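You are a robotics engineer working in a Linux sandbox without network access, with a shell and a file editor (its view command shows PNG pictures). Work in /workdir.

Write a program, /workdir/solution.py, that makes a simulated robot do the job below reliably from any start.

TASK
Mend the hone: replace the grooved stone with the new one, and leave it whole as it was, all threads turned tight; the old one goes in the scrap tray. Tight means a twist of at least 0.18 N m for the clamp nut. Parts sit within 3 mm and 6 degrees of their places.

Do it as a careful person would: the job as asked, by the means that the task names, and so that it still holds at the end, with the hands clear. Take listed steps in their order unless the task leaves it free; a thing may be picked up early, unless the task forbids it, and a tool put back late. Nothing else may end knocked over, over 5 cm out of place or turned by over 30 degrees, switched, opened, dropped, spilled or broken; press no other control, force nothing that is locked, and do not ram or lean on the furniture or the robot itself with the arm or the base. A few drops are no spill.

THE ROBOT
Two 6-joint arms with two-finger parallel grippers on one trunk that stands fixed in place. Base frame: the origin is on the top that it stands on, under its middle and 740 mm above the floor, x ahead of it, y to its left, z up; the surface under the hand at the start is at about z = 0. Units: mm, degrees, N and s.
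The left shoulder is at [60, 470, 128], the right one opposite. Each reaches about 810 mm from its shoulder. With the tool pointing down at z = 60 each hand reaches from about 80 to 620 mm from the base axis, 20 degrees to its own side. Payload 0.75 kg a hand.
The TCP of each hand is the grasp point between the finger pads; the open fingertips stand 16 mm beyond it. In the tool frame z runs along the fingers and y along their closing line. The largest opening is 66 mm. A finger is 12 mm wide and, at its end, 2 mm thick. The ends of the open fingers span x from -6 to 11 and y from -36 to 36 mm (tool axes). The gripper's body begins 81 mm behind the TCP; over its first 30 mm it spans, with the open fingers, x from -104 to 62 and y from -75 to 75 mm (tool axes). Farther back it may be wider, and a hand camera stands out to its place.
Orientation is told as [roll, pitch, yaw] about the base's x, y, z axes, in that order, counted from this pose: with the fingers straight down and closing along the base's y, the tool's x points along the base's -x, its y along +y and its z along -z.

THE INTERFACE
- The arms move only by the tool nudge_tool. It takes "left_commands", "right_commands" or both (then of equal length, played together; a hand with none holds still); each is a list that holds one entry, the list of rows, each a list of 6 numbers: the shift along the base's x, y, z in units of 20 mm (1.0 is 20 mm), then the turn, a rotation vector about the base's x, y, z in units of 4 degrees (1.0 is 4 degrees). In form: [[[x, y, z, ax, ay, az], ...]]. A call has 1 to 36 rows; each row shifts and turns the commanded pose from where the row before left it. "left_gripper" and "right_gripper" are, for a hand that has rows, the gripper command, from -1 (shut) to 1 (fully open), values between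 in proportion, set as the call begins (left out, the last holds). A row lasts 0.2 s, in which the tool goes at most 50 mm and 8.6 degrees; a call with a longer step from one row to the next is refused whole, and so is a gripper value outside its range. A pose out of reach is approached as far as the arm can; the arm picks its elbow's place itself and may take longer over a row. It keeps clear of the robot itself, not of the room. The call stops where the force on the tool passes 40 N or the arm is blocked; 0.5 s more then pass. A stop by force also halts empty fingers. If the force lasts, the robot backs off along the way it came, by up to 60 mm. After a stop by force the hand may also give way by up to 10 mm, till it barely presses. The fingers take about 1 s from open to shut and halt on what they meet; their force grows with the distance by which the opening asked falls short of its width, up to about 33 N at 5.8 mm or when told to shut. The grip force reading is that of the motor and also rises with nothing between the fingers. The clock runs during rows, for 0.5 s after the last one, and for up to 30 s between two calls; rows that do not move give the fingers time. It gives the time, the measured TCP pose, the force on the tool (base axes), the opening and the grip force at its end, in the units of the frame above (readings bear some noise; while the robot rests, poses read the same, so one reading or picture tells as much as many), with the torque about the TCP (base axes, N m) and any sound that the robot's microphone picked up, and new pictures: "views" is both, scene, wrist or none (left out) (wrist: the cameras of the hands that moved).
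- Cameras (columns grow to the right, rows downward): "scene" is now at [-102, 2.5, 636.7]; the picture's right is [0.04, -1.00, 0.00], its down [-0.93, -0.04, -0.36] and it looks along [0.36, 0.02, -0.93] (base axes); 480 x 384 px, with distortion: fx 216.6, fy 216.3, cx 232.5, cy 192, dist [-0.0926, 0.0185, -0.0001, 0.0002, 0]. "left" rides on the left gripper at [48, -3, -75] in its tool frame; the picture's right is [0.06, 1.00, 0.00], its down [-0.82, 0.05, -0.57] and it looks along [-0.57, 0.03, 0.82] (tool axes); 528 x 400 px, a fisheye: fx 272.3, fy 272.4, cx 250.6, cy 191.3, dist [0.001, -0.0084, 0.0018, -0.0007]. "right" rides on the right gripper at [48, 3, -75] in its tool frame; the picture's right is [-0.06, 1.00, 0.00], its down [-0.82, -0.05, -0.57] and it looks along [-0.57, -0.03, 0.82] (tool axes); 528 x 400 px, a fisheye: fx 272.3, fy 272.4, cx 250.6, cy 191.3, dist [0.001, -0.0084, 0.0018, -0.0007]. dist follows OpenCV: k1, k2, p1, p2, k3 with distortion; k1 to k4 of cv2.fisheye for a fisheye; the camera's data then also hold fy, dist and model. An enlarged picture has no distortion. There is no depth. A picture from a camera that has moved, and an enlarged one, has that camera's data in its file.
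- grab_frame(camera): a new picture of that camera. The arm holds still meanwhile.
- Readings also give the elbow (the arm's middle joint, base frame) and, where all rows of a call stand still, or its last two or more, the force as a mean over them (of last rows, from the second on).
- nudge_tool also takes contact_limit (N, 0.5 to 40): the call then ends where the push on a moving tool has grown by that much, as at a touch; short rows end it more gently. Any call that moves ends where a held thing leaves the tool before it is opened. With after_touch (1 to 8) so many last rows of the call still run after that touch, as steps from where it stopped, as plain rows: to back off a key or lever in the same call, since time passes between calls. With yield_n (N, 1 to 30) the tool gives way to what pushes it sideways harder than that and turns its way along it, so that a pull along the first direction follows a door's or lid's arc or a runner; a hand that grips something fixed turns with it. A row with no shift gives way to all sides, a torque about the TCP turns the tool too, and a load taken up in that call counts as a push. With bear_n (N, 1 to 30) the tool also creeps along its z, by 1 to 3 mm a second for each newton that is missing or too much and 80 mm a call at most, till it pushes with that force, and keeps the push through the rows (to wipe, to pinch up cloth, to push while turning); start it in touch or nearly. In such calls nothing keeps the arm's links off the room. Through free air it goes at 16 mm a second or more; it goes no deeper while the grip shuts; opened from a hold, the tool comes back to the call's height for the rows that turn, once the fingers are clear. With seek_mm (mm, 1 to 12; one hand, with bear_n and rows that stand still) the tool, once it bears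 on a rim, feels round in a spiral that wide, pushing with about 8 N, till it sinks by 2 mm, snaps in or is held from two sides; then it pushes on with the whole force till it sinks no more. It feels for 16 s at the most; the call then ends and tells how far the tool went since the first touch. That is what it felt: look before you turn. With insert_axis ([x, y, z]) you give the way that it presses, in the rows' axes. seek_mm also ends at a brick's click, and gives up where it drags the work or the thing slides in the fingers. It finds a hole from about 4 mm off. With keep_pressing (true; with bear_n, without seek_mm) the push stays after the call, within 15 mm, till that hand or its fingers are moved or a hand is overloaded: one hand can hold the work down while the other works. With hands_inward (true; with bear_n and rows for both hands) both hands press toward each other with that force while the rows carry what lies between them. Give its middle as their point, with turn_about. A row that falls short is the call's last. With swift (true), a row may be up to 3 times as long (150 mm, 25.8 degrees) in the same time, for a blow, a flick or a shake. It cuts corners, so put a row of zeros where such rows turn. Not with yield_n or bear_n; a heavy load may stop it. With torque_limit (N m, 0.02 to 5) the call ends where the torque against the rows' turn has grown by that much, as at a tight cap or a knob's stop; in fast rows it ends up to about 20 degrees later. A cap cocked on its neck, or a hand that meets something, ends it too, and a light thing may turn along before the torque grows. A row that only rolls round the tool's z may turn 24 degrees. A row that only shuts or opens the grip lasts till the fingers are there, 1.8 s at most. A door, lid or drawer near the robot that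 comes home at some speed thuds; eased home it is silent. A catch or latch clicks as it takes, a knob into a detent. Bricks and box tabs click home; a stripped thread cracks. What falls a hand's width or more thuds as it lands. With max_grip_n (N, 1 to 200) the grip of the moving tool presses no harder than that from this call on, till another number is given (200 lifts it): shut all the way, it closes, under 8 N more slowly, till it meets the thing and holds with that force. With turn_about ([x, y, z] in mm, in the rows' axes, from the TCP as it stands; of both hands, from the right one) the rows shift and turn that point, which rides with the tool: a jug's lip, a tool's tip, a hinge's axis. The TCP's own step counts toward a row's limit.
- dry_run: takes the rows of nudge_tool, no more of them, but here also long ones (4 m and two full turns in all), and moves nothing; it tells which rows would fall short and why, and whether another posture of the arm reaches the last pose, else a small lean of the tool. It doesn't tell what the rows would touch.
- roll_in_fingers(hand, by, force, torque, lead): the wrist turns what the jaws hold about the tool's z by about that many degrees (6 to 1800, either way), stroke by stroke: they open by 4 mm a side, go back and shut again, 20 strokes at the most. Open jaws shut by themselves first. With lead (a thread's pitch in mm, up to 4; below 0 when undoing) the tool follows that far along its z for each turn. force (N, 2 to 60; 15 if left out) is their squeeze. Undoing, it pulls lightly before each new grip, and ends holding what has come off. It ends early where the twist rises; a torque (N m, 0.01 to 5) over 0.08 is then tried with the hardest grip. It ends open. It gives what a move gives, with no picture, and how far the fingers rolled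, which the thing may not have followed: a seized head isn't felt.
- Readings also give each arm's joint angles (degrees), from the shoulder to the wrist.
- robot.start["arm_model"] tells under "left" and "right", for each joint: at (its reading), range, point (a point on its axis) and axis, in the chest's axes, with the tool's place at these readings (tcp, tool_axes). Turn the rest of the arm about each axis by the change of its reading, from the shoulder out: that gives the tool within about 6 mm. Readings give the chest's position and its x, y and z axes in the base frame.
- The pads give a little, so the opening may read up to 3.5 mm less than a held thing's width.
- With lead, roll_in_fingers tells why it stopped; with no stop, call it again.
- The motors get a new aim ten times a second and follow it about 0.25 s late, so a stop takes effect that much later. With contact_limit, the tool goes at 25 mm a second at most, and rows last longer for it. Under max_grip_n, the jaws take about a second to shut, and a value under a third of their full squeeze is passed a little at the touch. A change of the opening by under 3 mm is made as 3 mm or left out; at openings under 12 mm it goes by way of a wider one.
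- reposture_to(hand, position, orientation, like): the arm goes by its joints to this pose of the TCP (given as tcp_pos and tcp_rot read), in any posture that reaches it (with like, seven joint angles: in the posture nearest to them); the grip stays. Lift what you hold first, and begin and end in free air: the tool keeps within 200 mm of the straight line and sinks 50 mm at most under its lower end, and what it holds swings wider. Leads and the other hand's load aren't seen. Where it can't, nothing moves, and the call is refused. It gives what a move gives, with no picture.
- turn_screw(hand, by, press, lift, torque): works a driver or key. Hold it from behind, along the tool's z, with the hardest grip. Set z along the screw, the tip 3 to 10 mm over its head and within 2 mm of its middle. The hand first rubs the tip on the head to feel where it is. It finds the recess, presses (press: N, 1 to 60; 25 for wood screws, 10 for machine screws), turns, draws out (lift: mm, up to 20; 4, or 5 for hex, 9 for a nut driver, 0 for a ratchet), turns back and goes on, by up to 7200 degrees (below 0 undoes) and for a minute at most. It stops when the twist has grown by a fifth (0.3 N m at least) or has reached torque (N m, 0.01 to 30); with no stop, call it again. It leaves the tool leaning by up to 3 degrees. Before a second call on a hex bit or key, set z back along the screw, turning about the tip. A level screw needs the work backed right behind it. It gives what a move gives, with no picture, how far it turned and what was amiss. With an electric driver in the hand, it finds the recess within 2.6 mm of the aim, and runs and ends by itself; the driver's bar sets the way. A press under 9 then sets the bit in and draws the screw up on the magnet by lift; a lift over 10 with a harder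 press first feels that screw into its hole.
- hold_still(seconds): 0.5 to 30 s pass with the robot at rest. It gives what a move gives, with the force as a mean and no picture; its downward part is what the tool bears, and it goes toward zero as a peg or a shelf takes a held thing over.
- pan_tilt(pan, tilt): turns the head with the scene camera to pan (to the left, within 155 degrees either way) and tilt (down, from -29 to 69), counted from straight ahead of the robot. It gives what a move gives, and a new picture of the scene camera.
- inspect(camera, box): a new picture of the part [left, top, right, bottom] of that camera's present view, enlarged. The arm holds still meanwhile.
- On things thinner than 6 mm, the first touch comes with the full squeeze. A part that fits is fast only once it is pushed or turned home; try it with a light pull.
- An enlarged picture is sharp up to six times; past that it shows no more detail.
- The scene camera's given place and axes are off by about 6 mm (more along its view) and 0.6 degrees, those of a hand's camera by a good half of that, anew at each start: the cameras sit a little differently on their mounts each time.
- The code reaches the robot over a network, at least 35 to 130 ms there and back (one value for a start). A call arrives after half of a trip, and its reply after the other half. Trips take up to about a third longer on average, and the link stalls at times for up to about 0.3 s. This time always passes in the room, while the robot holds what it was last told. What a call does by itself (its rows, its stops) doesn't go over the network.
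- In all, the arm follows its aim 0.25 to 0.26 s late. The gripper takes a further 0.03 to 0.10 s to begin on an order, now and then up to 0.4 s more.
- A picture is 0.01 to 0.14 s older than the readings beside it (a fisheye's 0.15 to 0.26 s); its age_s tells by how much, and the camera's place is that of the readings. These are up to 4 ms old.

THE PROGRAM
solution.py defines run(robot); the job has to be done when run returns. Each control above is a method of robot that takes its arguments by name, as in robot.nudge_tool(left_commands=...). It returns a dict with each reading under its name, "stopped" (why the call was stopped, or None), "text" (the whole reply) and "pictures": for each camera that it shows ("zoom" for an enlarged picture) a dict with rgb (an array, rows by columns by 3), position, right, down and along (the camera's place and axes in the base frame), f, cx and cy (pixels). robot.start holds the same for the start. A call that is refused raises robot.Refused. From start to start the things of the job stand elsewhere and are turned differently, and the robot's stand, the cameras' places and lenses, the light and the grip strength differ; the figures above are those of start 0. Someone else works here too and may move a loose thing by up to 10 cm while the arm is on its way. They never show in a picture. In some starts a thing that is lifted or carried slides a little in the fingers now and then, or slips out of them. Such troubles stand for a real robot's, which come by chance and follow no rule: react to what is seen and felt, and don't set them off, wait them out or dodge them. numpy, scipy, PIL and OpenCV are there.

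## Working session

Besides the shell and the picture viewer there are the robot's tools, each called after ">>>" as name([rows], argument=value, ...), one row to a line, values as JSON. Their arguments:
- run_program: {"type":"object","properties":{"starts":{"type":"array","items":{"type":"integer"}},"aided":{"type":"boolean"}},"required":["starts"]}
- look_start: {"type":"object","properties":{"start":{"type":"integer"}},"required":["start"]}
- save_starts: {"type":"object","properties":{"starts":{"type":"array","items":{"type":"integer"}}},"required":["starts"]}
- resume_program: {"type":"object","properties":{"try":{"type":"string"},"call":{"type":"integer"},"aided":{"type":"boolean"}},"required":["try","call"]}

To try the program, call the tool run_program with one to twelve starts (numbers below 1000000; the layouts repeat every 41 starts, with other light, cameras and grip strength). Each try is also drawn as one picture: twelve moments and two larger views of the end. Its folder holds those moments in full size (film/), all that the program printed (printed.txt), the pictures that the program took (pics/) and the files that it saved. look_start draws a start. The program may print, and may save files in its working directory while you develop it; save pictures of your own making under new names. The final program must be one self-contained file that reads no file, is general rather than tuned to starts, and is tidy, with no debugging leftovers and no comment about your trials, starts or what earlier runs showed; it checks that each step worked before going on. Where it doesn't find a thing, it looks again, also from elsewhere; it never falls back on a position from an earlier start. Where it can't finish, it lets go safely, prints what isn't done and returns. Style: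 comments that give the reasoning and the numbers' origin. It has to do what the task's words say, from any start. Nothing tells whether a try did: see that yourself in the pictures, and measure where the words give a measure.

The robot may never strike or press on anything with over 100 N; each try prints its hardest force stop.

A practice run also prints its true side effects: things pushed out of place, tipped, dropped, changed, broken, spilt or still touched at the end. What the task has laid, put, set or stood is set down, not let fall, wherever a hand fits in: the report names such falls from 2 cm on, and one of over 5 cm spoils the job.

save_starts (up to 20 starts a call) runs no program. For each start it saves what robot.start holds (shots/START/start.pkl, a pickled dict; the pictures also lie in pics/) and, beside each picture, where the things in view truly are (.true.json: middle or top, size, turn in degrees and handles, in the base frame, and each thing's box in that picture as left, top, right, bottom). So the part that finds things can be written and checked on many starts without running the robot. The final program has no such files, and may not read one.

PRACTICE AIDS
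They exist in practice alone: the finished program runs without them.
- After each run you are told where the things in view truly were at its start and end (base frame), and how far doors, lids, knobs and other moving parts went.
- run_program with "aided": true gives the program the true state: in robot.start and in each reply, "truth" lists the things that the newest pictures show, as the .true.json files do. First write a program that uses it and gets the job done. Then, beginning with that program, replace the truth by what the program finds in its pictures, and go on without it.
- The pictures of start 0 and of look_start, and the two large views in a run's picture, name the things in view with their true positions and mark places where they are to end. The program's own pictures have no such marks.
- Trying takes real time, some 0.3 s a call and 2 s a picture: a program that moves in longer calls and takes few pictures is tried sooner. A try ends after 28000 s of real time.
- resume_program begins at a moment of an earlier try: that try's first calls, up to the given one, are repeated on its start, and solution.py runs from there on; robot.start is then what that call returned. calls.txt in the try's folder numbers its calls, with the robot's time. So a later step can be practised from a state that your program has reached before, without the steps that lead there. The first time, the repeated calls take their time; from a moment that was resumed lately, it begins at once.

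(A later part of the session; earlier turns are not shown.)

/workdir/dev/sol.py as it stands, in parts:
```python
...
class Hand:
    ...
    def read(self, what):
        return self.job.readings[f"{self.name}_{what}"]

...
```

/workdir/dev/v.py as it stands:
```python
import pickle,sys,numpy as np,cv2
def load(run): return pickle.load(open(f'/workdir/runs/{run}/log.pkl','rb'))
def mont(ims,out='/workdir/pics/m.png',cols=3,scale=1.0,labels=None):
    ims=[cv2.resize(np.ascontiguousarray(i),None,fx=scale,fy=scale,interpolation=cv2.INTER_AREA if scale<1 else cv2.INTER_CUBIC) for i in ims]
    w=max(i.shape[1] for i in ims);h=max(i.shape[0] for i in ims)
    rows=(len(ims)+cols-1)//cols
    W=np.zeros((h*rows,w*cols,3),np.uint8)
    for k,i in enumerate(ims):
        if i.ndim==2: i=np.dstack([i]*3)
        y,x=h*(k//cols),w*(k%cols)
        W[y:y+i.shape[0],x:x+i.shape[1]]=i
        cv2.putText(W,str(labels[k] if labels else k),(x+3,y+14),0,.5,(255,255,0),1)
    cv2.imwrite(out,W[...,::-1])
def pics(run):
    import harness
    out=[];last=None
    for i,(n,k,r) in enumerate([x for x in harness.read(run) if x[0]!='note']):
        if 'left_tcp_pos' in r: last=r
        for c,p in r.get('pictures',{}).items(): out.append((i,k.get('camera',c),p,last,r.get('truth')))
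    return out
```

```bash
cd /workdir/dev; grep -v "fit 0\.\|fit 1\.\|search" ../runs/045_start7/log.txt | awk '$1>=119 && $1<345' | cut -c1-110; python3 - <<'EOF'
import v,harness
P=[p for p in v.pics('045_start7') if 290<p[0]<318 and p[1]!='scene']
v.mont([p[2]['rgb'] for p in P[:12]],cols=4,scale=0.6,labels=[p[0] for p in P])
R=[x for x in harness.read('045_start5') if x[0]!='note']
for i in range(155,195,6): print(i,R[i][2]['text'][:260] if R[i][0]=='dry_run' else R[i][0])
EOF
```

```text
119 == state 119 t 194.1 dropped nut wall 380
122 TRUE (array([178., -61.,  17.]), 28.0, 90)
125     nut [ 160. -223.   12.] [-0.88  0.47  0.  ] 0.24
126     nut [ 181.7 -183.1   20.1] [-0.86  0.52  0.  ] 0.3
127     nut [  82.9 -195.1   15.6] [ 0.5  -0.87  0.  ] 0.35
128     nut [ 181.1 -233.3    4. ] [ 0.87 -0.5   0.  ] 0.17
129     nut [ 135.9 -269.5   12.9] [-0.9   0.44  0.  ] 0.18
130     nut [ 121.6 -109.6    5.9] [0.31 0.63 0.71] 0.25
131     nut [  80.9 -194.4   12. ] [ 0.54 -0.84  0.  ] 0.39
132     nut [ 150.7 -292.1    8.5] [-0.9   0.44  0.  ] 0.2
133     nut [ 208.2 -163.5   18.3] [ 0.98 -0.19  0.  ] 0.22
134     nut [170.7 -45.8   1.5] [-0.02  0.5   0.87] 0.26
135     nut [ 125.8 -156.7   50.7] [0.29 0.64 0.71] 0.33
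136     nut [  53.9 -211.4   14.7] [ 0.77 -0.39 -0.5 ] 0.15
137     nut [  21.7 -272.5    4. ] [ 0.99 -0.14  0.  ] 0.32
138     nut [121.7 -47.9  27.4] [-0.99 -0.1   0.  ] 0.47
139     nut [  17.  -253.5   16.3] [-0.7   0.51  0.5 ] 0.1
142     nut [126.3 -68.9  61.8] [-0.26  0.97  0.  ] 0.28
143     nut [179.5 -46.7  20.9] [ 0.87 -0.5   0.  ] 0.23
144     nut [118.5  -6.3  63.7] [-1.  0.  0.] 0.2
145     nut [ 117.1 -124.8    5.6] [-0.14  0.21 -0.97] 0.27
146     nut [136.3 -45.8  69.3] [1. 0. 0.] 0.22
147     nut [ 170.5 -123.2   21.8] [-0.47 -0.88  0.  ] 0.17
148     nut [ 100.4 -119.7   12.9] [-0.73  0.68  0.  ] 0.1
149     nut [117.9  19.6  69.3] [1. 0. 0.] 0.24
150     nut [144.3  37.5  66.2] [0.99 0.14 0.  ] 0.23
155     nut [157.7 -37.4  50.9] [0. 1. 0.] 0.2
156     nut [156.6  25.2  68. ] [-1.  0.  0.] 0.19
157     nut [119.1  -0.8  16.5] [-0.99  0.14  0.  ] 0.16
158     nut [169.  -53.9  67.9] [-0.85 -0.16 -0.5 ] 0.17
159     nut [131.3 -56.1  50.2] [ 0.07 -1.    0.  ] 0.26
160     nut [98.8 64.2 16.1] [ 0.97 -0.03 -0.26] 0.17
161     nut [175.   48.7  25.3] [0.96 0.07 0.26] 0.2
162     nut [125.7 -52.5  25.8] [-0.1   0.99  0.  ] 0.27
163     nut [179.  -48.2   4.1] [0.03 1.   0.  ] 0.23
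164     nut [134.   45.8  56.4] [1.   0.03 0.  ] 0.27
165     nut [284.7   6.9  21.5] [0.82 0.29 0.5 ] 0.16
166     nut [100.2  72.7  24.7] [ 0.97  0.   -0.26] 0.23
167     nut [181.4  84.4  55. ] [-0.96 -0.11 -0.26] 0.17
168     nut [276.4 -51.9  16.5] [-1.  0.  0.] 0.09
171     nut [135.3  82.2  20. ] [1. 0. 0.] 0.2
172     nut [136.4  86.9  66.8] [ 1.   -0.03  0.  ] 0.18
173     nut [ 98.5 103.8   5.5] [ 0.96 -0.08 -0.26] 0.18
174     nut [181.5  60.1  26.3] [-0.96 -0.07 -0.26] 0.17
175     nut [151.3 -11.    4.1] [-0.66 -0.75  0.  ] 0.19
176     nut [116.  134.8  21.8] [-0.66  0.75  0.  ] 0.21
177     nut [174.7 133.4  14.7] [1.   0.03 0.  ] 0.21
178     nut [121.6 -10.3  30.4] [ 0.97  0.02 -0.26] 0.14
179     nut [178.9  20.5  67.1] [0.97 0.02 0.26] 0.18
180     nut [117.2 144.   27.4] [0.97 0.26 0.  ] 0.13
181     nut [282.6 100.2  13.8] [-0.5   0.87  0.  ] 0.27
182     nut [101.7 144.7  24.7] [ 0.96 -0.05 -0.26] 0.07
183     nut [206.2 130.2  65.3] [0.87 0.03 0.5 ] 0.15
184     nut [264.2  35.5  12.9] [-1.  0.  0.] 0.08
187     nut [  86.7 -196.7   16.5] [-0.5   0.87  0.  ] 0.58
190     nut [  86.7 -193.5   18.3] [ 0.48 -0.87  0.  ] 0.55
190     found nut [178.7 -69.   18.3 -21.2  88.2  21.2]
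191     grasp [-15.   5.   1. -19. -63. -19.] lean 36 opening 40
195     nut [  81.3 -197.2   17. ] [ 0.45 -0.89  0.  ] 0.73
195     near [ 1.2 -6.5  0.6 -0.   0.   0. ]
211     spot [ 235. -275.   18.] lean 40 twist 28 0
224     put at 3.7
229     nut [ 236.8 -286.9    8.9] [0. 0. 1.] 0.88
229     found nut [277.3  77.8   8.9   0.    0.   88. ]
230     grasp [   0.    0.   12.   -0.   -0. -120.] lean 0 opening 37
234     nut [ 236.3 -287.8    8.9] [0. 0. 1.] 0.82
234     near [-0.5 -0.9  0.   0.   0.  -0. ]
246     hold nut [-0.1 -0.1  1.3 -0.   0.5  0. ]
248     hold nut [-0.  -0.1  1.3 -0.   0.5  0. ]
250     spot [ 235. -275.   18.] lean 0 twist 13 0
252     hold nut [-0.1 -0.1  1.3 -0.   0.5  0. ]
261     put at 2.1
266     nut [ 243.6 -273.1    8.8] [0. 0. 1.] 0.89
266     found nut [263.7  85.    8.8   0.    0.   92. ]
267     grasp [   0.   -0.   12.   -0.   -0. -120.] lean 0 opening 37
271     nut [ 243.4 -274.     9.4] [0. 0. 1.] 0.81
271     near [-0.3 -0.9  0.6  0.   0.   0. ]
283     hold nut [ 0.  -0.1 -0.  -0.   0.6  0. ]
287 == state 287 t 613.3 dropped nut wall 1297
290 TRUE (array([ 10., -54.,   7.]), 145.0, 180)
293     nut [124.  -55.1  68.1] [ 1. -0.  0.] 0.29
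294     nut [135.6   8.9  61.1] [-1.   -0.07  0.  ] 0.23
295     nut [ 90.  -24.1   6.5] [-0.13  0.22 -0.97] 0.68
298     nut [ 92.  -26.    8.8] [ 0.  0. -1.] 0.95
298     found nut [  11.5  -57.8    8.8 -131.6  122.8    0. ]
300     grasp [  -4.   -0.  -14.    0. -144.    0.] lean 36 opening 37
305     nut [ 69.8 -11.2   5.7] [-0.12  0.99  0.  ] 0.3
308     nut [ 92.2 -24.    5.2] [ 0. -0. -1.] 0.88
308     found nut [   9.5  -57.6    5.2 -120.4  133.8    0. ]
311     grasp [  -4.   -0.  -14.    0. -144.    0.] lean 36 opening 37
316     nut [ 76.9 -34.3  -6.4] [ 0. -0. -1.] 0.19
319     nut [ 91.7 -23.8   4.4] [ 0.  0. -1.] 0.85
319     found nut [   9.2  -58.     4.4 -133.8  120.5    0. ]
321     grasp [  -4.   -0.  -14.    0. -144.    0.] lean 36 opening 37
330     nut [ 86.  -17.6   3. ] [ 0.12 -0.99  0.  ] 0.17
333     nut [ 91.7 -25.3   7.9] [ 0. -0. -1.] 0.76
333     found nut [  10.7  -58.1    7.9 -120.4  133.8    0. ]
335     grasp [  -4.    1.  -14.  -19. -143.   -6.] lean 36 opening 37
342     nut [ 89.1 -19.4  14.6] [ 0. -0. -1.] 0.33
155 grab_frame
161 right hand would fall short: row 1, 2, 3 (row 1: the arm would meet the robot's body; short by 121.0 mm and 1.0 degrees; another posture of the arm reaches the last pose)
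167 right hand would fall short: row 1, 2, 3 (row 1: the arm would meet the robot's body; short by 114.0 mm and 1.0 degrees; another posture of the arm reaches the last pose)
173 right hand would fall short: row 1, 2, 3 (row 1: the arm would meet the robot's body; short by 133.0 mm and 2.0 degrees; another posture of the arm reaches the last pose)
179 right hand would fall short: row 1, 2, 3 (row 1: the arm would meet the robot's body; short by 109.0 mm and 1.0 degrees; another posture of the arm reaches the last pose)
185 right hand would fall short: row 1, 2, 3, 4 (row 1: the arm would meet the robot's body; short by 46.0 mm and 6.0 degrees; another posture of the arm reaches the last pose)
191 right hand would fall short: row 1, 2, 3 (row 1: the arm would meet the robot's body; short by 74.0 mm and 2.0 degrees; another posture of the arm reaches the last pose)
```

View /workdir/pics/m.png

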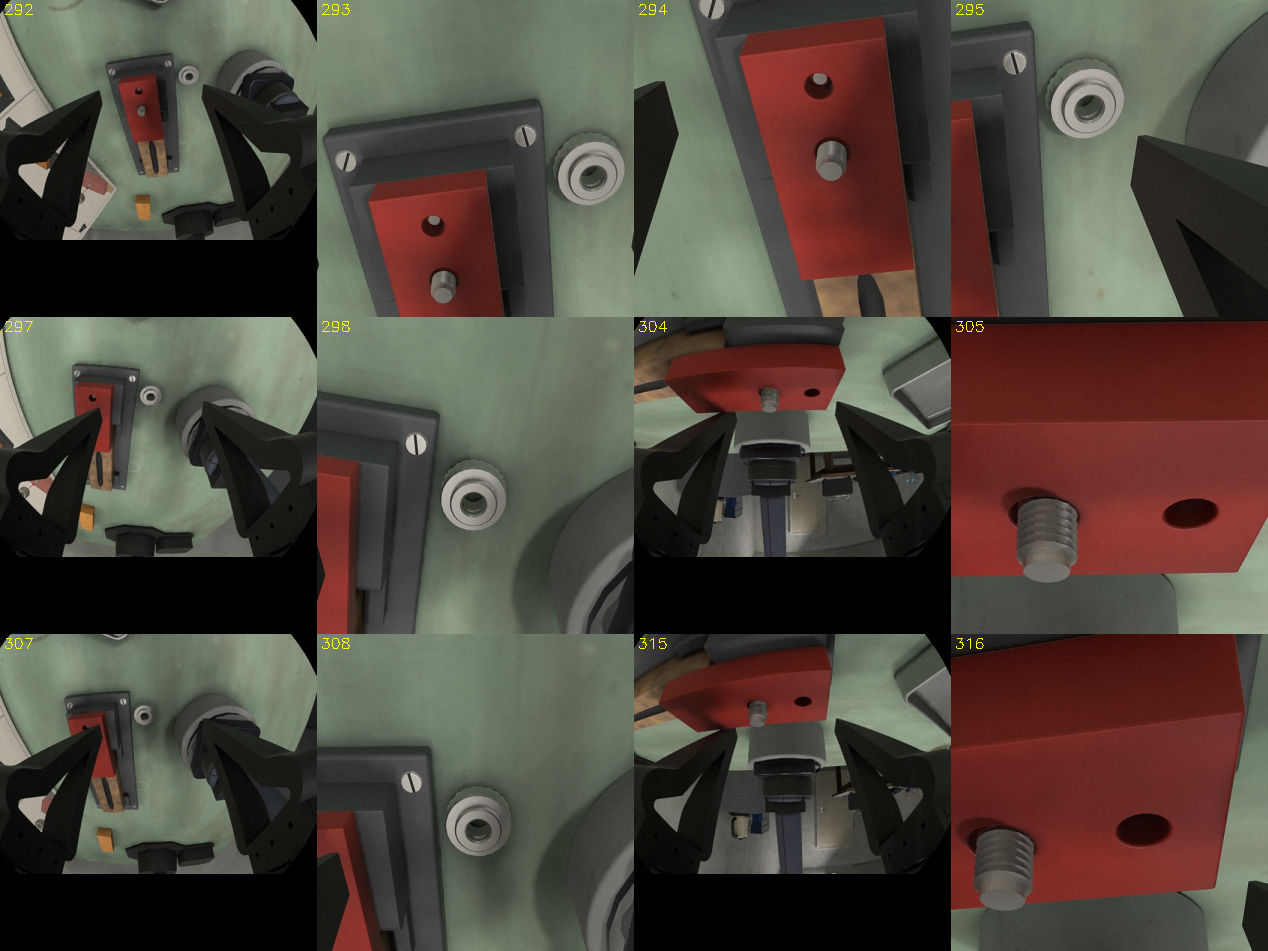

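```bash
cd /workdir; ls; wc -l src/*.py; cat build.sh; cat src/00_head.py src/10_geo.py
```

```text
build.sh
dev
exp.py
mont.py
pics
runs
shots
solution.py
src
src_v1
src_v2
start0
tab.py
    4 src/00_head.py
   88 src/10_geo.py
  138 src/20_model.py
  232 src/30_view.py
  190 src/35_search.py
  275 src/40_hand.py
  809 src/50_job.py
 1736 total
cd /workdir; cat src/*.py > dev/sol.py
import cv2
import numpy as np
from scipy.spatial.transform import Rotation

# ---------------------------------------------------------------- geometry
# A pose is a 4 x 4 matrix; lengths are in mm, angles in degrees.

inv = np.linalg.inv
norm = np.linalg.norm


def turn(vector):
    return Rotation.from_rotvec(vector, degrees=True).as_matrix()


def turn_vector(matrix):
    return Rotation.from_matrix(matrix).as_rotvec(degrees=True)


def pose(place=(0, 0, 0), axes=None):
    result = np.eye(4)
    result[:3, 3] = place
    if axes is not None:
        result[:3, :3] = axes
    return result


def flat(x, y, z=0.0, yaw=0.0):
    """A level pose."""
    return pose((x, y, z), turn((0, 0, yaw)))


def pose_of(six):
    return pose(six[:3], turn(six[3:]))


def six_of(frame):
    return np.r_[frame[:3, 3], turn_vector(frame[:3, :3])]


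def gap(target, now):
    """Shift and turn, in base axes, that lead from one pose to another."""
    return np.r_[target[:3, 3] - now[:3, 3], turn_vector(target[:3, :3] @ now[:3, :3].T)]


def stepped(frame, step):
    return pose(frame[:3, 3] + step[:3], turn(step[3:]) @ frame[:3, :3])


def turned(frame, vector):
    return pose(frame[:3, 3], turn(vector) @ frame[:3, :3])


def raised(frame, height):
    return pose((0, 0, height)) @ frame


def backed(tool, distance):
    """The pose so far back along the tool's own axis."""
    return tool @ pose((0, 0, -distance))


def righting(direction):
    """The least turn that takes a direction straight up."""
    axis = np.array([direction[1], -direction[0] + 1e-9, 0])
    return axis / norm(axis) * np.degrees(np.arccos(np.clip(direction[2], -1, 1)))


def upright(tool):
    return turned(tool, righting(-tool[:3, 2]))


def carry(frame, points):
    return np.asarray(points, float) @ frame[:3, :3].T + frame[:3, 3]


def yaw_of(frame):
    return np.degrees(np.arctan2(frame[1, 0], frame[0, 0]))


def tilt_of(frame):
    return norm(righting(frame[:3, 2]))


def wrap(angle, period=360.0):
    return (angle + period / 2) % period - period / 2


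def ramp(value, zero, one):
    return np.clip((value - zero) / (one - zero), 0, 1)
```

```bash
cd /workdir; cat src/20_model.py src/30_view.py
```

```text
# ---------------------------------------------------------------- the things
# Sizes are measured from camera pictures. Boxes are (lowest corner, highest corner).
# The hone's frame lies on the table under the stud, x from the stone toward the dowel.
# A loose part's frame lies in its middle, x along its length.

PLATE = ((-179, -40, 0), (41, 40, 12))
BLOCK = ((-19, -25, 12), (31, 25, 38))          # carries the stud and the dowel
SCREWS = [(x, y, 12) for x in (-169.7, 31.5) for y in (-33.3, 33.3)]
SCREW_RADIUS = 3.7
STONE = ((-65, -18, -13), (65, 18, 13))
CLAMP = ((-39, -18, -7), (39, 18, 7))           # its holes lie on the +x side
NUT = ((-11, -11, -7), (11, 11, 7))             # stands for the round nut in sight tests
NUT_RADIUS, BORE_RADIUS = 12.58, 5.23           # the two rims of its flat top
NUT_BODY = ((-3, 7, 13), (-7, -3, 9))           # knurled disc and collar: from z, to z, radius
NUT_RIMS = ((7, NUT_RADIUS), (7, BORE_RADIUS), (-3, 12.7), (-7, 8.7), (-7, BORE_RADIUS))
STUD = ((-5, -5, 38), (5, 5, 62))
DOWEL_HOLE = 28.5                               # along the clamp
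TRAY = ((-95, -55, -12.5), (95, 55, 12.5))
TRAY_FLOOR = 4.0
TRAY_WALLS = [((x0, y0, 0), (x1, y1, 25)) for x0, y0, x1, y1 in (
    (-95, -55, -89, 55), (89, -55, 95, 55), (-95, -55, 95, -49), (-95, 49, 95, 55))]
TRUNK_RADIUS = 58.0                             # the robot's own foot, at the base's origin
SUPPORTS = (0, 12, 38, 52)                      # heights of table, plate, stone or block, and clamp
LEAFLET_LEAN = 0.5                              # it leans back by so much per mm of height
STONE_SEAT, CLAMP_SEAT, NUT_SEAT = flat(-84, 0, 25), flat(-8, 0, 45), flat(0, 0, 59)

# A finger's outline as its hand camera sees it (tool frame, y from the pad): the two
# corners of the tip, a point down the pad's edge and a point along the finger's back.
FINGER = np.array([[9.14, 0.22, 15.88], [-0.85, -0.1, 15.07],
                   [-19.44, 5.15, -35.26], [23.25, 33.29, -55.75]])
# The gripper's lowest parts over the fingers form a cross: bracket, camera and finger rail.
GRIPPER_BODY = np.array([[-104, 0, -81], [-70, 0, -81], [-35, 0, -81], [66, 0, -65],
                         [0, 75, -81], [0, 40, -81], [0, -40, -81], [0, -75, -81]]
                        + [[x, y, -200] for x in (-35, 35) for y in (-35, 35)])   # and the wrist
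DOWN = np.diag([1.0, -1.0, -1.0])               # tool axes: fingers down, camera toward +x


def inside(point, box, margin=0.0):
    """Whether points lie over a box's plan, grown by a margin."""
    plan = np.array(box, float)[:, :2]
    return ((point[..., :2] > plan[0] - margin) & (point[..., :2] < plan[1] + margin)).all(-1)


def box_points(box, lengthwise=2):
    """A box's corners, and with lengthwise over 2 more points on its long edges."""
    low, high = box
    return np.array([(x, y, z) for x in np.linspace(low[0], high[0], lengthwise)
                     for y in (low[1], high[1]) for z in (low[2], high[2])])


def box_distance(points, box):
    """How far points lie outside a box; below 0 within it."""
    beyond = np.maximum(np.array(box[0]) - points, points - np.array(box[1]))
    return norm(np.maximum(beyond, 0), axis=-1) + np.minimum(beyond.max(-1), 0)


def box_outline(box, eye, spacing=4.0):
    """Points, directions and outward normals along a box's silhouette, seen from eye."""
    low, high = np.array(box, float)
    points, along, outward = [], [], []
    for a in range(3):
        b, c = (a + 1) % 3, (a + 2) % 3
        for sb, sc in ((-1, -1), (-1, 1), (1, -1), (1, 1)):
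            at_b, at_c = (high if sb > 0 else low)[b], (high if sc > 0 else low)[c]
            if (sb * (eye[b] - at_b) > 0) == (sc * (eye[c] - at_c) > 0):
                continue
            count = max(2, int((high[a] - low[a]) / spacing))
            edge = np.zeros((count, 3))
            edge[:, a], edge[:, b], edge[:, c] = np.linspace(low[a] + 2, high[a] - 2, count), at_b, at_c
            points.append(edge)
            along.append(np.tile(np.eye(3)[a], (count, 1)))
            outward.append(np.tile(sb * np.eye(3)[b] + sc * np.eye(3)[c], (count, 1)))
    return np.vstack(points), np.vstack(along), np.vstack(outward)


def circle(middle, radius, count=12, first=0.1):
    angle = np.arange(count) * 2 * np.pi / count + first
    outward = np.c_[np.cos(angle), np.sin(angle), 0 * angle]
    return np.array(middle) + radius * outward, outward[:, [1, 0, 2]] * [-1, 1, 0], outward


NUT_POINTS = np.vstack([circle((0, 0, z), radius)[0] for *ends, radius in NUT_BODY for z in ends])


def nut_edges(eye):
    """Points on those of the nut's edges that eye sees, their directions and their weights.
    The knurl's flutes count a little; a weight below 0 marks a face where no edge belongs."""
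    parts = [circle((0, 0, z), radius, int(8 * radius))[:2] + (1,) for z, radius in NUT_RIMS]
    for z, radius in ((7, 7.5), (7, 8.9), (7, 10.3), (-3, 11), (-7, 7)):
        facing = max(np.sign(z) * (eye[2] - z) / norm(eye), 0)
        parts.append(circle((0, 0, z), radius, int(4 * radius))[:2] + (-0.5 * facing,))
    for (low, high, radius), lines in zip(NUT_BODY, (13, 2)):
        heights = np.arange(low + 0.8, high - 0.5, 0.8)[:, None] * [0, 0, 1]
        for k, angle in enumerate(np.arctan2(eye[1], eye[0]) + np.linspace(-np.pi / 2, np.pi / 2, lines)):
            outward = np.array([np.cos(angle), np.sin(angle), 0])
            weight = 0.6 * outward @ eye / norm(eye) if 0 < k < lines - 1 else 1
            parts.append((heights + radius * outward, 0 * heights + [0, 0, 1], weight))
    points, along = (np.vstack([part[k] for part in parts]) for k in (0, 1))
    weights = np.concatenate([np.full(len(part[0]), part[2]) for part in parts])
    ray = eye - points
    nearest = -(points * ray)[:, :2].sum(1) / (ray[:, :2] ** 2).sum(1)
    seen = np.ones(len(points), bool)
    for low, high, radius in NUT_BODY:
        enter, leave = np.clip(np.sort(([[low + 0.1], [high - 0.1]] - points[:, 2]) / ray[:, 2], axis=0), 0, 1)
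        closest = points + np.clip(nearest, enter, leave)[:, None] * ray
        seen &= (enter == leave) | (norm(closest[:, :2], axis=1) > radius - 0.6)
    return points[seen], along[seen], weights[seen]


def finger_points(opening):
    """Points on the lowest 35 mm of both fingers, which thicken by 0.45 mm per mm."""
    return np.array([(x, side * (opening / 2 + y), 16 - up) for up in (0, 12, 24, 35) for side in (-1, 1)
                     for x in (-1 - 0.37 * up, 9 + 0.2 * up) for y in (0, 2 + 0.45 * up)])


def finger_outline(opening):
    tip, heel, pad, back = FINGER
    points, along, outward = [], [], []
    for mirror in (np.array([1, 1, 1]), np.array([1, -1, 1])):
        for a, b, out, share in ((tip, heel, (0, -1, 0), np.linspace(0.25, 0.75, 5)),
                                 (heel, pad, (-0.3, -1, 0), np.linspace(0.06, 0.75, 14)),
                                 (tip, back, (1, 0.3, 0.5), np.linspace(0.08, 0.75, 12))):
            points.append((a + share[:, None] * (b - a) + [0, opening / 2, 0]) * mirror)
            along.append(np.tile((b - a) / norm(b - a) * mirror, (len(share), 1)))
            outward.append(np.tile(out * mirror, (len(share), 1)))
    return np.vstack(points), np.vstack(along), np.vstack(outward)


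def screened(eye, points, frame, box, margin=2.0):
    """Which of the points a box, standing at frame, hides from eye."""
    local = inv(frame)
    eye, ray = carry(local, eye), carry(local, points) - carry(local, eye)
    ray[np.abs(ray) < 1e-9] = 1e-9
    a, b = (np.array(box[0]) - margin - eye) / ray, (np.array(box[1]) + margin - eye) / ray
    enter, leave = np.minimum(a, b).max(1), np.maximum(a, b).min(1)
    return (enter < leave) & (enter < 1) & (leave > 0)


# ---------------------------------------------------------------- pictures

def sample(image, pixels):
    """Bilinear values of an image at an array (n, m, 2) of pixels."""
    pixels = np.clip(pixels, -1000, 3000).astype(np.float32)
    return cv2.remap(image, pixels[..., 0], pixels[..., 1], cv2.INTER_LINEAR,
                     borderMode=cv2.BORDER_REPLICATE)


class View:
    """A picture, its camera's pose, and maps that tell how well a pixel fits a colour."""

    def __init__(self, picture, camera=None):
        self.lens = picture
        if camera is None:
            u, _, v = np.linalg.svd(np.c_[picture["right"], picture["down"], picture["along"]])
            camera = pose(picture["position"], u @ v)
        self.camera, self.eye = camera, camera[:3, 3]
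        self.image = cv2.GaussianBlur(picture["rgb"].astype(np.float32), (0, 0), 0.6)
        # Ratios of the channels hold in light and shade alike.
        r, g, b = np.moveaxis(np.log(cv2.GaussianBlur(self.image, (0, 0), 0.8) + 8), 2, 0)
        green, bright = g - (r + b) / 2, (r + g + b) / 3
        table = (green > 0.05) & (g > r) & (g > b) & (g > 4.2)
        usual, cast, level = 0.13, 0.0, 5.0
        if table.sum() > 500:
            usual = np.percentile(green[table], 80)
            cast, level = np.median((r - b)[table]), np.median(bright[table])
        r, b = r - cast / 2, b + cast / 2       # white balance: the table is as red as it is blue
        # Under any colour cast the table is 0.10 to 0.13 greener than grey things are.
        bare = ramp(green, usual - 0.105, usual - 0.045) * ramp(r - g, 0.08, 0)
        grey = (1 - bare) * ramp(r - b, 0.35, 0.2)
        self.maps = {
            "table": bare * ramp(bright, 3.6, 4.1),
            "solid": 1 - bare,
            "grey": grey,
            "face": grey * ramp(bright, 3.9, 4.3),
            "pale": grey * ramp(bright, 4.1, 4.5),
            # The nut is about as bright as the table, the hone's iron less than half so.
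            "steel": grey * ramp(bright - level, -0.6, -0.35),
            "red": ramp(r - g, 0.45, 0.7) * ramp(g - b - (r - g) / 2, 0.1, -0.05),
            # r - b is 0.8 to 0.95 on the new stone, 0.3 to 0.5 on the worn one and 0.1 on paper.
            "orange": ramp(r - b, 0.5, 0.7) * ramp(g - b, 0.25, 0.4),
            "brown": (ramp(r - b, 0.16, 0.28) * ramp(r - b, 0.75, 0.6)
                      * ramp(r - g, 0.03, 0.1) * ramp(g - b, 0.05, 0.13)),
            "bright": bright,
            "black": ramp(bright, 4.5, 3.8),
        }
        self.clear = np.zeros(bright.shape, np.float32)
        self.clear[5:-5, 5:-5] = 1
        if picture.get("model") == "fisheye":
            # The lens's circle ends 60 degrees off the axis.
            rows, columns = np.indices(bright.shape)
            self.clear *= np.hypot(columns - picture["cx"], rows - picture["cy"]) < picture["f"]
        self.held = []

    def project(self, points):
        lens = self.lens
        x, y, z = np.moveaxis((points - self.eye) @ self.camera[:3, :3], -1, 0)
        k = lens.get("dist")
        if lens.get("model") == "fisheye":
            r = np.hypot(x, y) + 1e-9
            s = np.arctan2(r, z) ** 2
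            scale = np.sqrt(s) * (1 + s * (k[0] + s * (k[1] + s * (k[2] + s * k[3])))) / r
            u, v = x * scale, y * scale
        else:
            u, v = x / np.maximum(z, 1), y / np.maximum(z, 1)
            if k is not None:
                s = u * u + v * v
                scale = 1 + s * (k[0] + s * (k[1] + s * k[4]))
                u, v = (u * scale + 2 * k[2] * u * v + k[3] * (s + 2 * u * u),
                        v * scale + k[2] * (s + 2 * v * v) + 2 * k[3] * u * v)
        return np.stack([lens["cx"] + lens["f"] * u, lens["cy"] + lens.get("fy", lens["f"]) * v], -1)

    def cast(self, points, height):
        """Where the rays through points meet the level plane at a height."""
        return self.eye[:2] + (points[..., :2] - self.eye[:2]) * (height - self.eye[2]) / (points[..., 2:] - self.eye[2])

    def box_around(self, point, radius):
        """The part of the picture that shows what lies within radius of a point."""
        pixels = self.project(circle(point, radius)[0])
        return np.clip([pixels.min(0), pixels.max(0)], 0, self.image.shape[1::-1]).astype(int).ravel().tolist()

    def mask_fingers(self, tool, opening):
        tip, heel, pad, back = FINGER
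        knuckle = tip + 0.75 * (back - tip)
        corners = np.array([heel + 1.7 * (pad - heel), heel, tip, knuckle,
                            knuckle + [0, 150, 0], pad + [-40, 150, -35], pad + [-40, 0, -35]])
        rim = np.vstack([np.linspace(a, b, 8) for a, b in zip(corners, corners[1:])])
        for side in (1, -1):
            pixels = self.project(carry(tool, (rim + [0, opening / 2, 0]) * [1, side, 1]))
            pixels = np.clip(pixels, -5000, 5000).astype(np.int32)
            cv2.fillPoly(self.clear, [pixels], 0)
            cv2.polylines(self.clear, [pixels], True, 0, 8)

    def sees(self, points, screens=()):
        return (sample(self.clear, self.project(points)[None])[0] > 0.5) & self.unscreened(points, screens)

    def unscreened(self, points, screens=()):
        free = (points - self.eye) @ self.camera[:3, 2] > 0
        for frame, box in list(screens) + self.held:
            free &= ~screened(self.eye, points, frame, box)
        return free

    def edges(self, kind, points, along, outward, reach):
        """Looks across each model edge, within reach pixels, for the place where the colour
        map falls. Gives these places, the search directions, and where one was found."""
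        at = self.project(points)
        tangent = self.project(points + 0.1 * along) - at
        tangent /= norm(tangent, axis=1)[:, None] + 1e-12
        normal = tangent[:, ::-1] * [-1, 1]
        normal *= np.where((normal * (self.project(points + 0.1 * outward) - at)).sum(1) < 0, -1, 1)[:, None]
        offsets = np.arange(-reach - 4, reach + 5.0)
        lines = [at[:, None] + offsets[:, None] * normal[:, None] + k * tangent[:, None] for k in (-1.5, 0, 1.5)]
        colour = sum(sample(self.image, line) for line in lines) / 3

        def moved(values, by):
            return values[:, 4 + by:len(offsets) - 4 + by]

        step = moved(colour, 1) - moved(colour, -1)
        if kind == "face":
            # Bare metal has no colour of its own: its face ends at the first edge sharper than a shadow's.
            beside = moved(colour, 4) - moved(colour, 2) + moved(colour, -2) - moved(colour, -4)
            sharp = norm(step - beside / 2, axis=2)
            since = np.cumsum(np.maximum.accumulate(sharp > 5 * np.percentile(sharp, 20) + 2, axis=1), axis=1)
            score = sharp * ((since > 0) & (since < 7))
        else:
            member = sum(sample(self.maps[kind], line) for line in lines) / 3
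            fall = (moved(member, -2) + moved(member, -3) - moved(member, 2) - moved(member, 3)) / 2
            score = (np.clip(fall - 0.3, 0, 0.5) * norm(step, axis=2)
                     * np.exp(-0.5 * (offsets[4:-4] / reach) ** 2))
        best = score.argmax(1) + 4
        # The edge itself is the centroid of the colour's change around the best pixel.
        near = colour[np.arange(len(at))[:, None], best[:, None] + np.arange(-3, 4)]
        change = near[:, -2:].sum(1) - near[:, :2].sum(1)
        weight = np.clip((np.diff(near, axis=1) * change[:, None]).sum(2), 0, None) ** 2 + 1e-9
        offset = offsets[best] + weight @ np.arange(-2.5, 3) / weight.sum(1)
        return at + offset[:, None] * normal, normal, score.max(1) > 0.3


def fit(view, outline, guess, spread, reaches=(12, 6, 3), prior=None):
    """Moves a model until its outline lies on the picture's edges.

    outline(frame) lists (colour map, points, directions, normals) in the model's frame.
    spread is how far (mm and degrees, model axes) the pose may be off the prior.
    Gives the pose and the share of the outline that the picture bears out."""
    frame, prior = guess, guess if prior is None else prior
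    stiffness = 1 / np.array(spread, float) ** 2
    share = 0.0
    for reach in reaches:
        found, total = [], 0
        for kind, points, along, outward in outline(frame):
            if len(points):
                axes = frame[:3, :3].T
                pixels, normal, ok = view.edges(kind, carry(frame, points), along @ axes, outward @ axes, reach)
                found.append((points[ok], pixels[ok], normal[ok]))
                total += len(points)
        if sum(len(part[0]) for part in found) < 8:
            return guess, 0.0
        points, pixels, normal = (np.vstack(part) for part in zip(*found))

        def misses(trial):
            return ((view.project(carry(trial, points)) - pixels) * normal).sum(1)

        for _ in range(6):
            miss = misses(frame)
            slope = np.stack([(misses(frame @ step) - miss) / 1e-3 for step in SMALL_STEPS], 1)
            weight = 1 / (1 + (miss * 5 / reach) ** 2)
            frame = frame @ pose_of(-np.linalg.solve(
                slope.T @ (slope * weight[:, None]) + np.diag(stiffness),
                slope.T @ (weight * miss) + six_of(inv(prior) @ frame) * stiffness))
        share = (np.abs(misses(frame)) < 1.2).sum() / total
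    return frame, share


SMALL_STEPS = [pose_of(1e-3 * axis) for axis in np.eye(6)]


def slide(view, outline, frame, span):
    """Coarse start for fit: swings the model about the camera, by up to span degrees, to where
    its colours lie inside its outline and not outside."""
    limit = view.lens["f"] * np.radians(span)
    steps = np.arange(-limit, limit, max(1.5, limit / 18))
    shifts = np.stack(np.meshgrid(steps, steps), -1).reshape(-1, 1, 2)
    score = np.zeros(len(shifts))
    for kind, points, _, outward in outline(frame):
        if len(points) and kind != "bright":
            inner, outer = (view.project(carry(frame, points + k * outward)) for k in (-2.5, 2.5))
            score += (sample(view.maps[kind], inner + shifts) - sample(view.maps[kind], outer + shifts)).sum(1)
    right, down = np.degrees(shifts[score.argmax(), 0] / view.lens["f"])
    return view.camera @ pose(axes=turn((-down, right, 0))) @ inv(view.camera) @ frame


def visible(view, frame, kind, edges, screens=()):
    points, along, outward = edges
    seen = view.sees(carry(frame, points), screens)
    return kind, points[seen], along[seen], outward[seen]


def hone_outline(view, clamped):
    """The plate's rim and its four screws; the red clamp and the nut too while they are fixed."""
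    def outline(frame):
        eye = carry(inv(frame), view.eye)
        nut = [(frame @ NUT_SEAT, ((-13, -13, -5), (13, 13, 7)))]
        screens = nut + [(frame, BLOCK), (frame @ STONE_SEAT, STONE), (frame @ CLAMP_SEAT, CLAMP)]
        parts = [visible(view, frame, "solid", box_outline(PLATE, eye), screens)]
        parts += [visible(view, frame, "bright", circle(screw, SCREW_RADIUS), screens) for screw in SCREWS]
        if clamped:
            seated = np.array(CLAMP) + CLAMP_SEAT[:3, 3]
            parts.append(visible(view, frame, "red", box_outline(seated, eye, 3), nut))
            parts.append(visible(view, frame, "steel", circle(NUT_SEAT[:3, 3] + [0, 0, 7], NUT_RADIUS, 32)))
        return parts
    return outline


def part_outline(view, part):
    """A block's silhouette. Of the nut only the flat top counts: its knurled side mirrors
    whatever is around it."""
    def outline(frame):
        if part.kind == "nut":
            rim = circle((0, 0, 7), NUT_RADIUS, 48)
            if part.in_hand is None:
                return [visible(view, frame, part.colour, rim)]
            points, along, outward = circle((0, 0, 7), BORE_RADIUS, 24)
            return [("face",) + rim, ("face", points, along, -outward)]
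        eye = carry(inv(frame), view.eye)
        points, along, outward = box_outline(part.box, eye, 3)
        # In the hand, the end under the camera is seen edge-on and mirrors its surroundings.
        keep = (outward[:, 0] * eye[0] <= 0) | (part.in_hand is None)
        return [visible(view, frame, part.colour, (points[keep], along[keep], outward[keep]))]
    return outline
```

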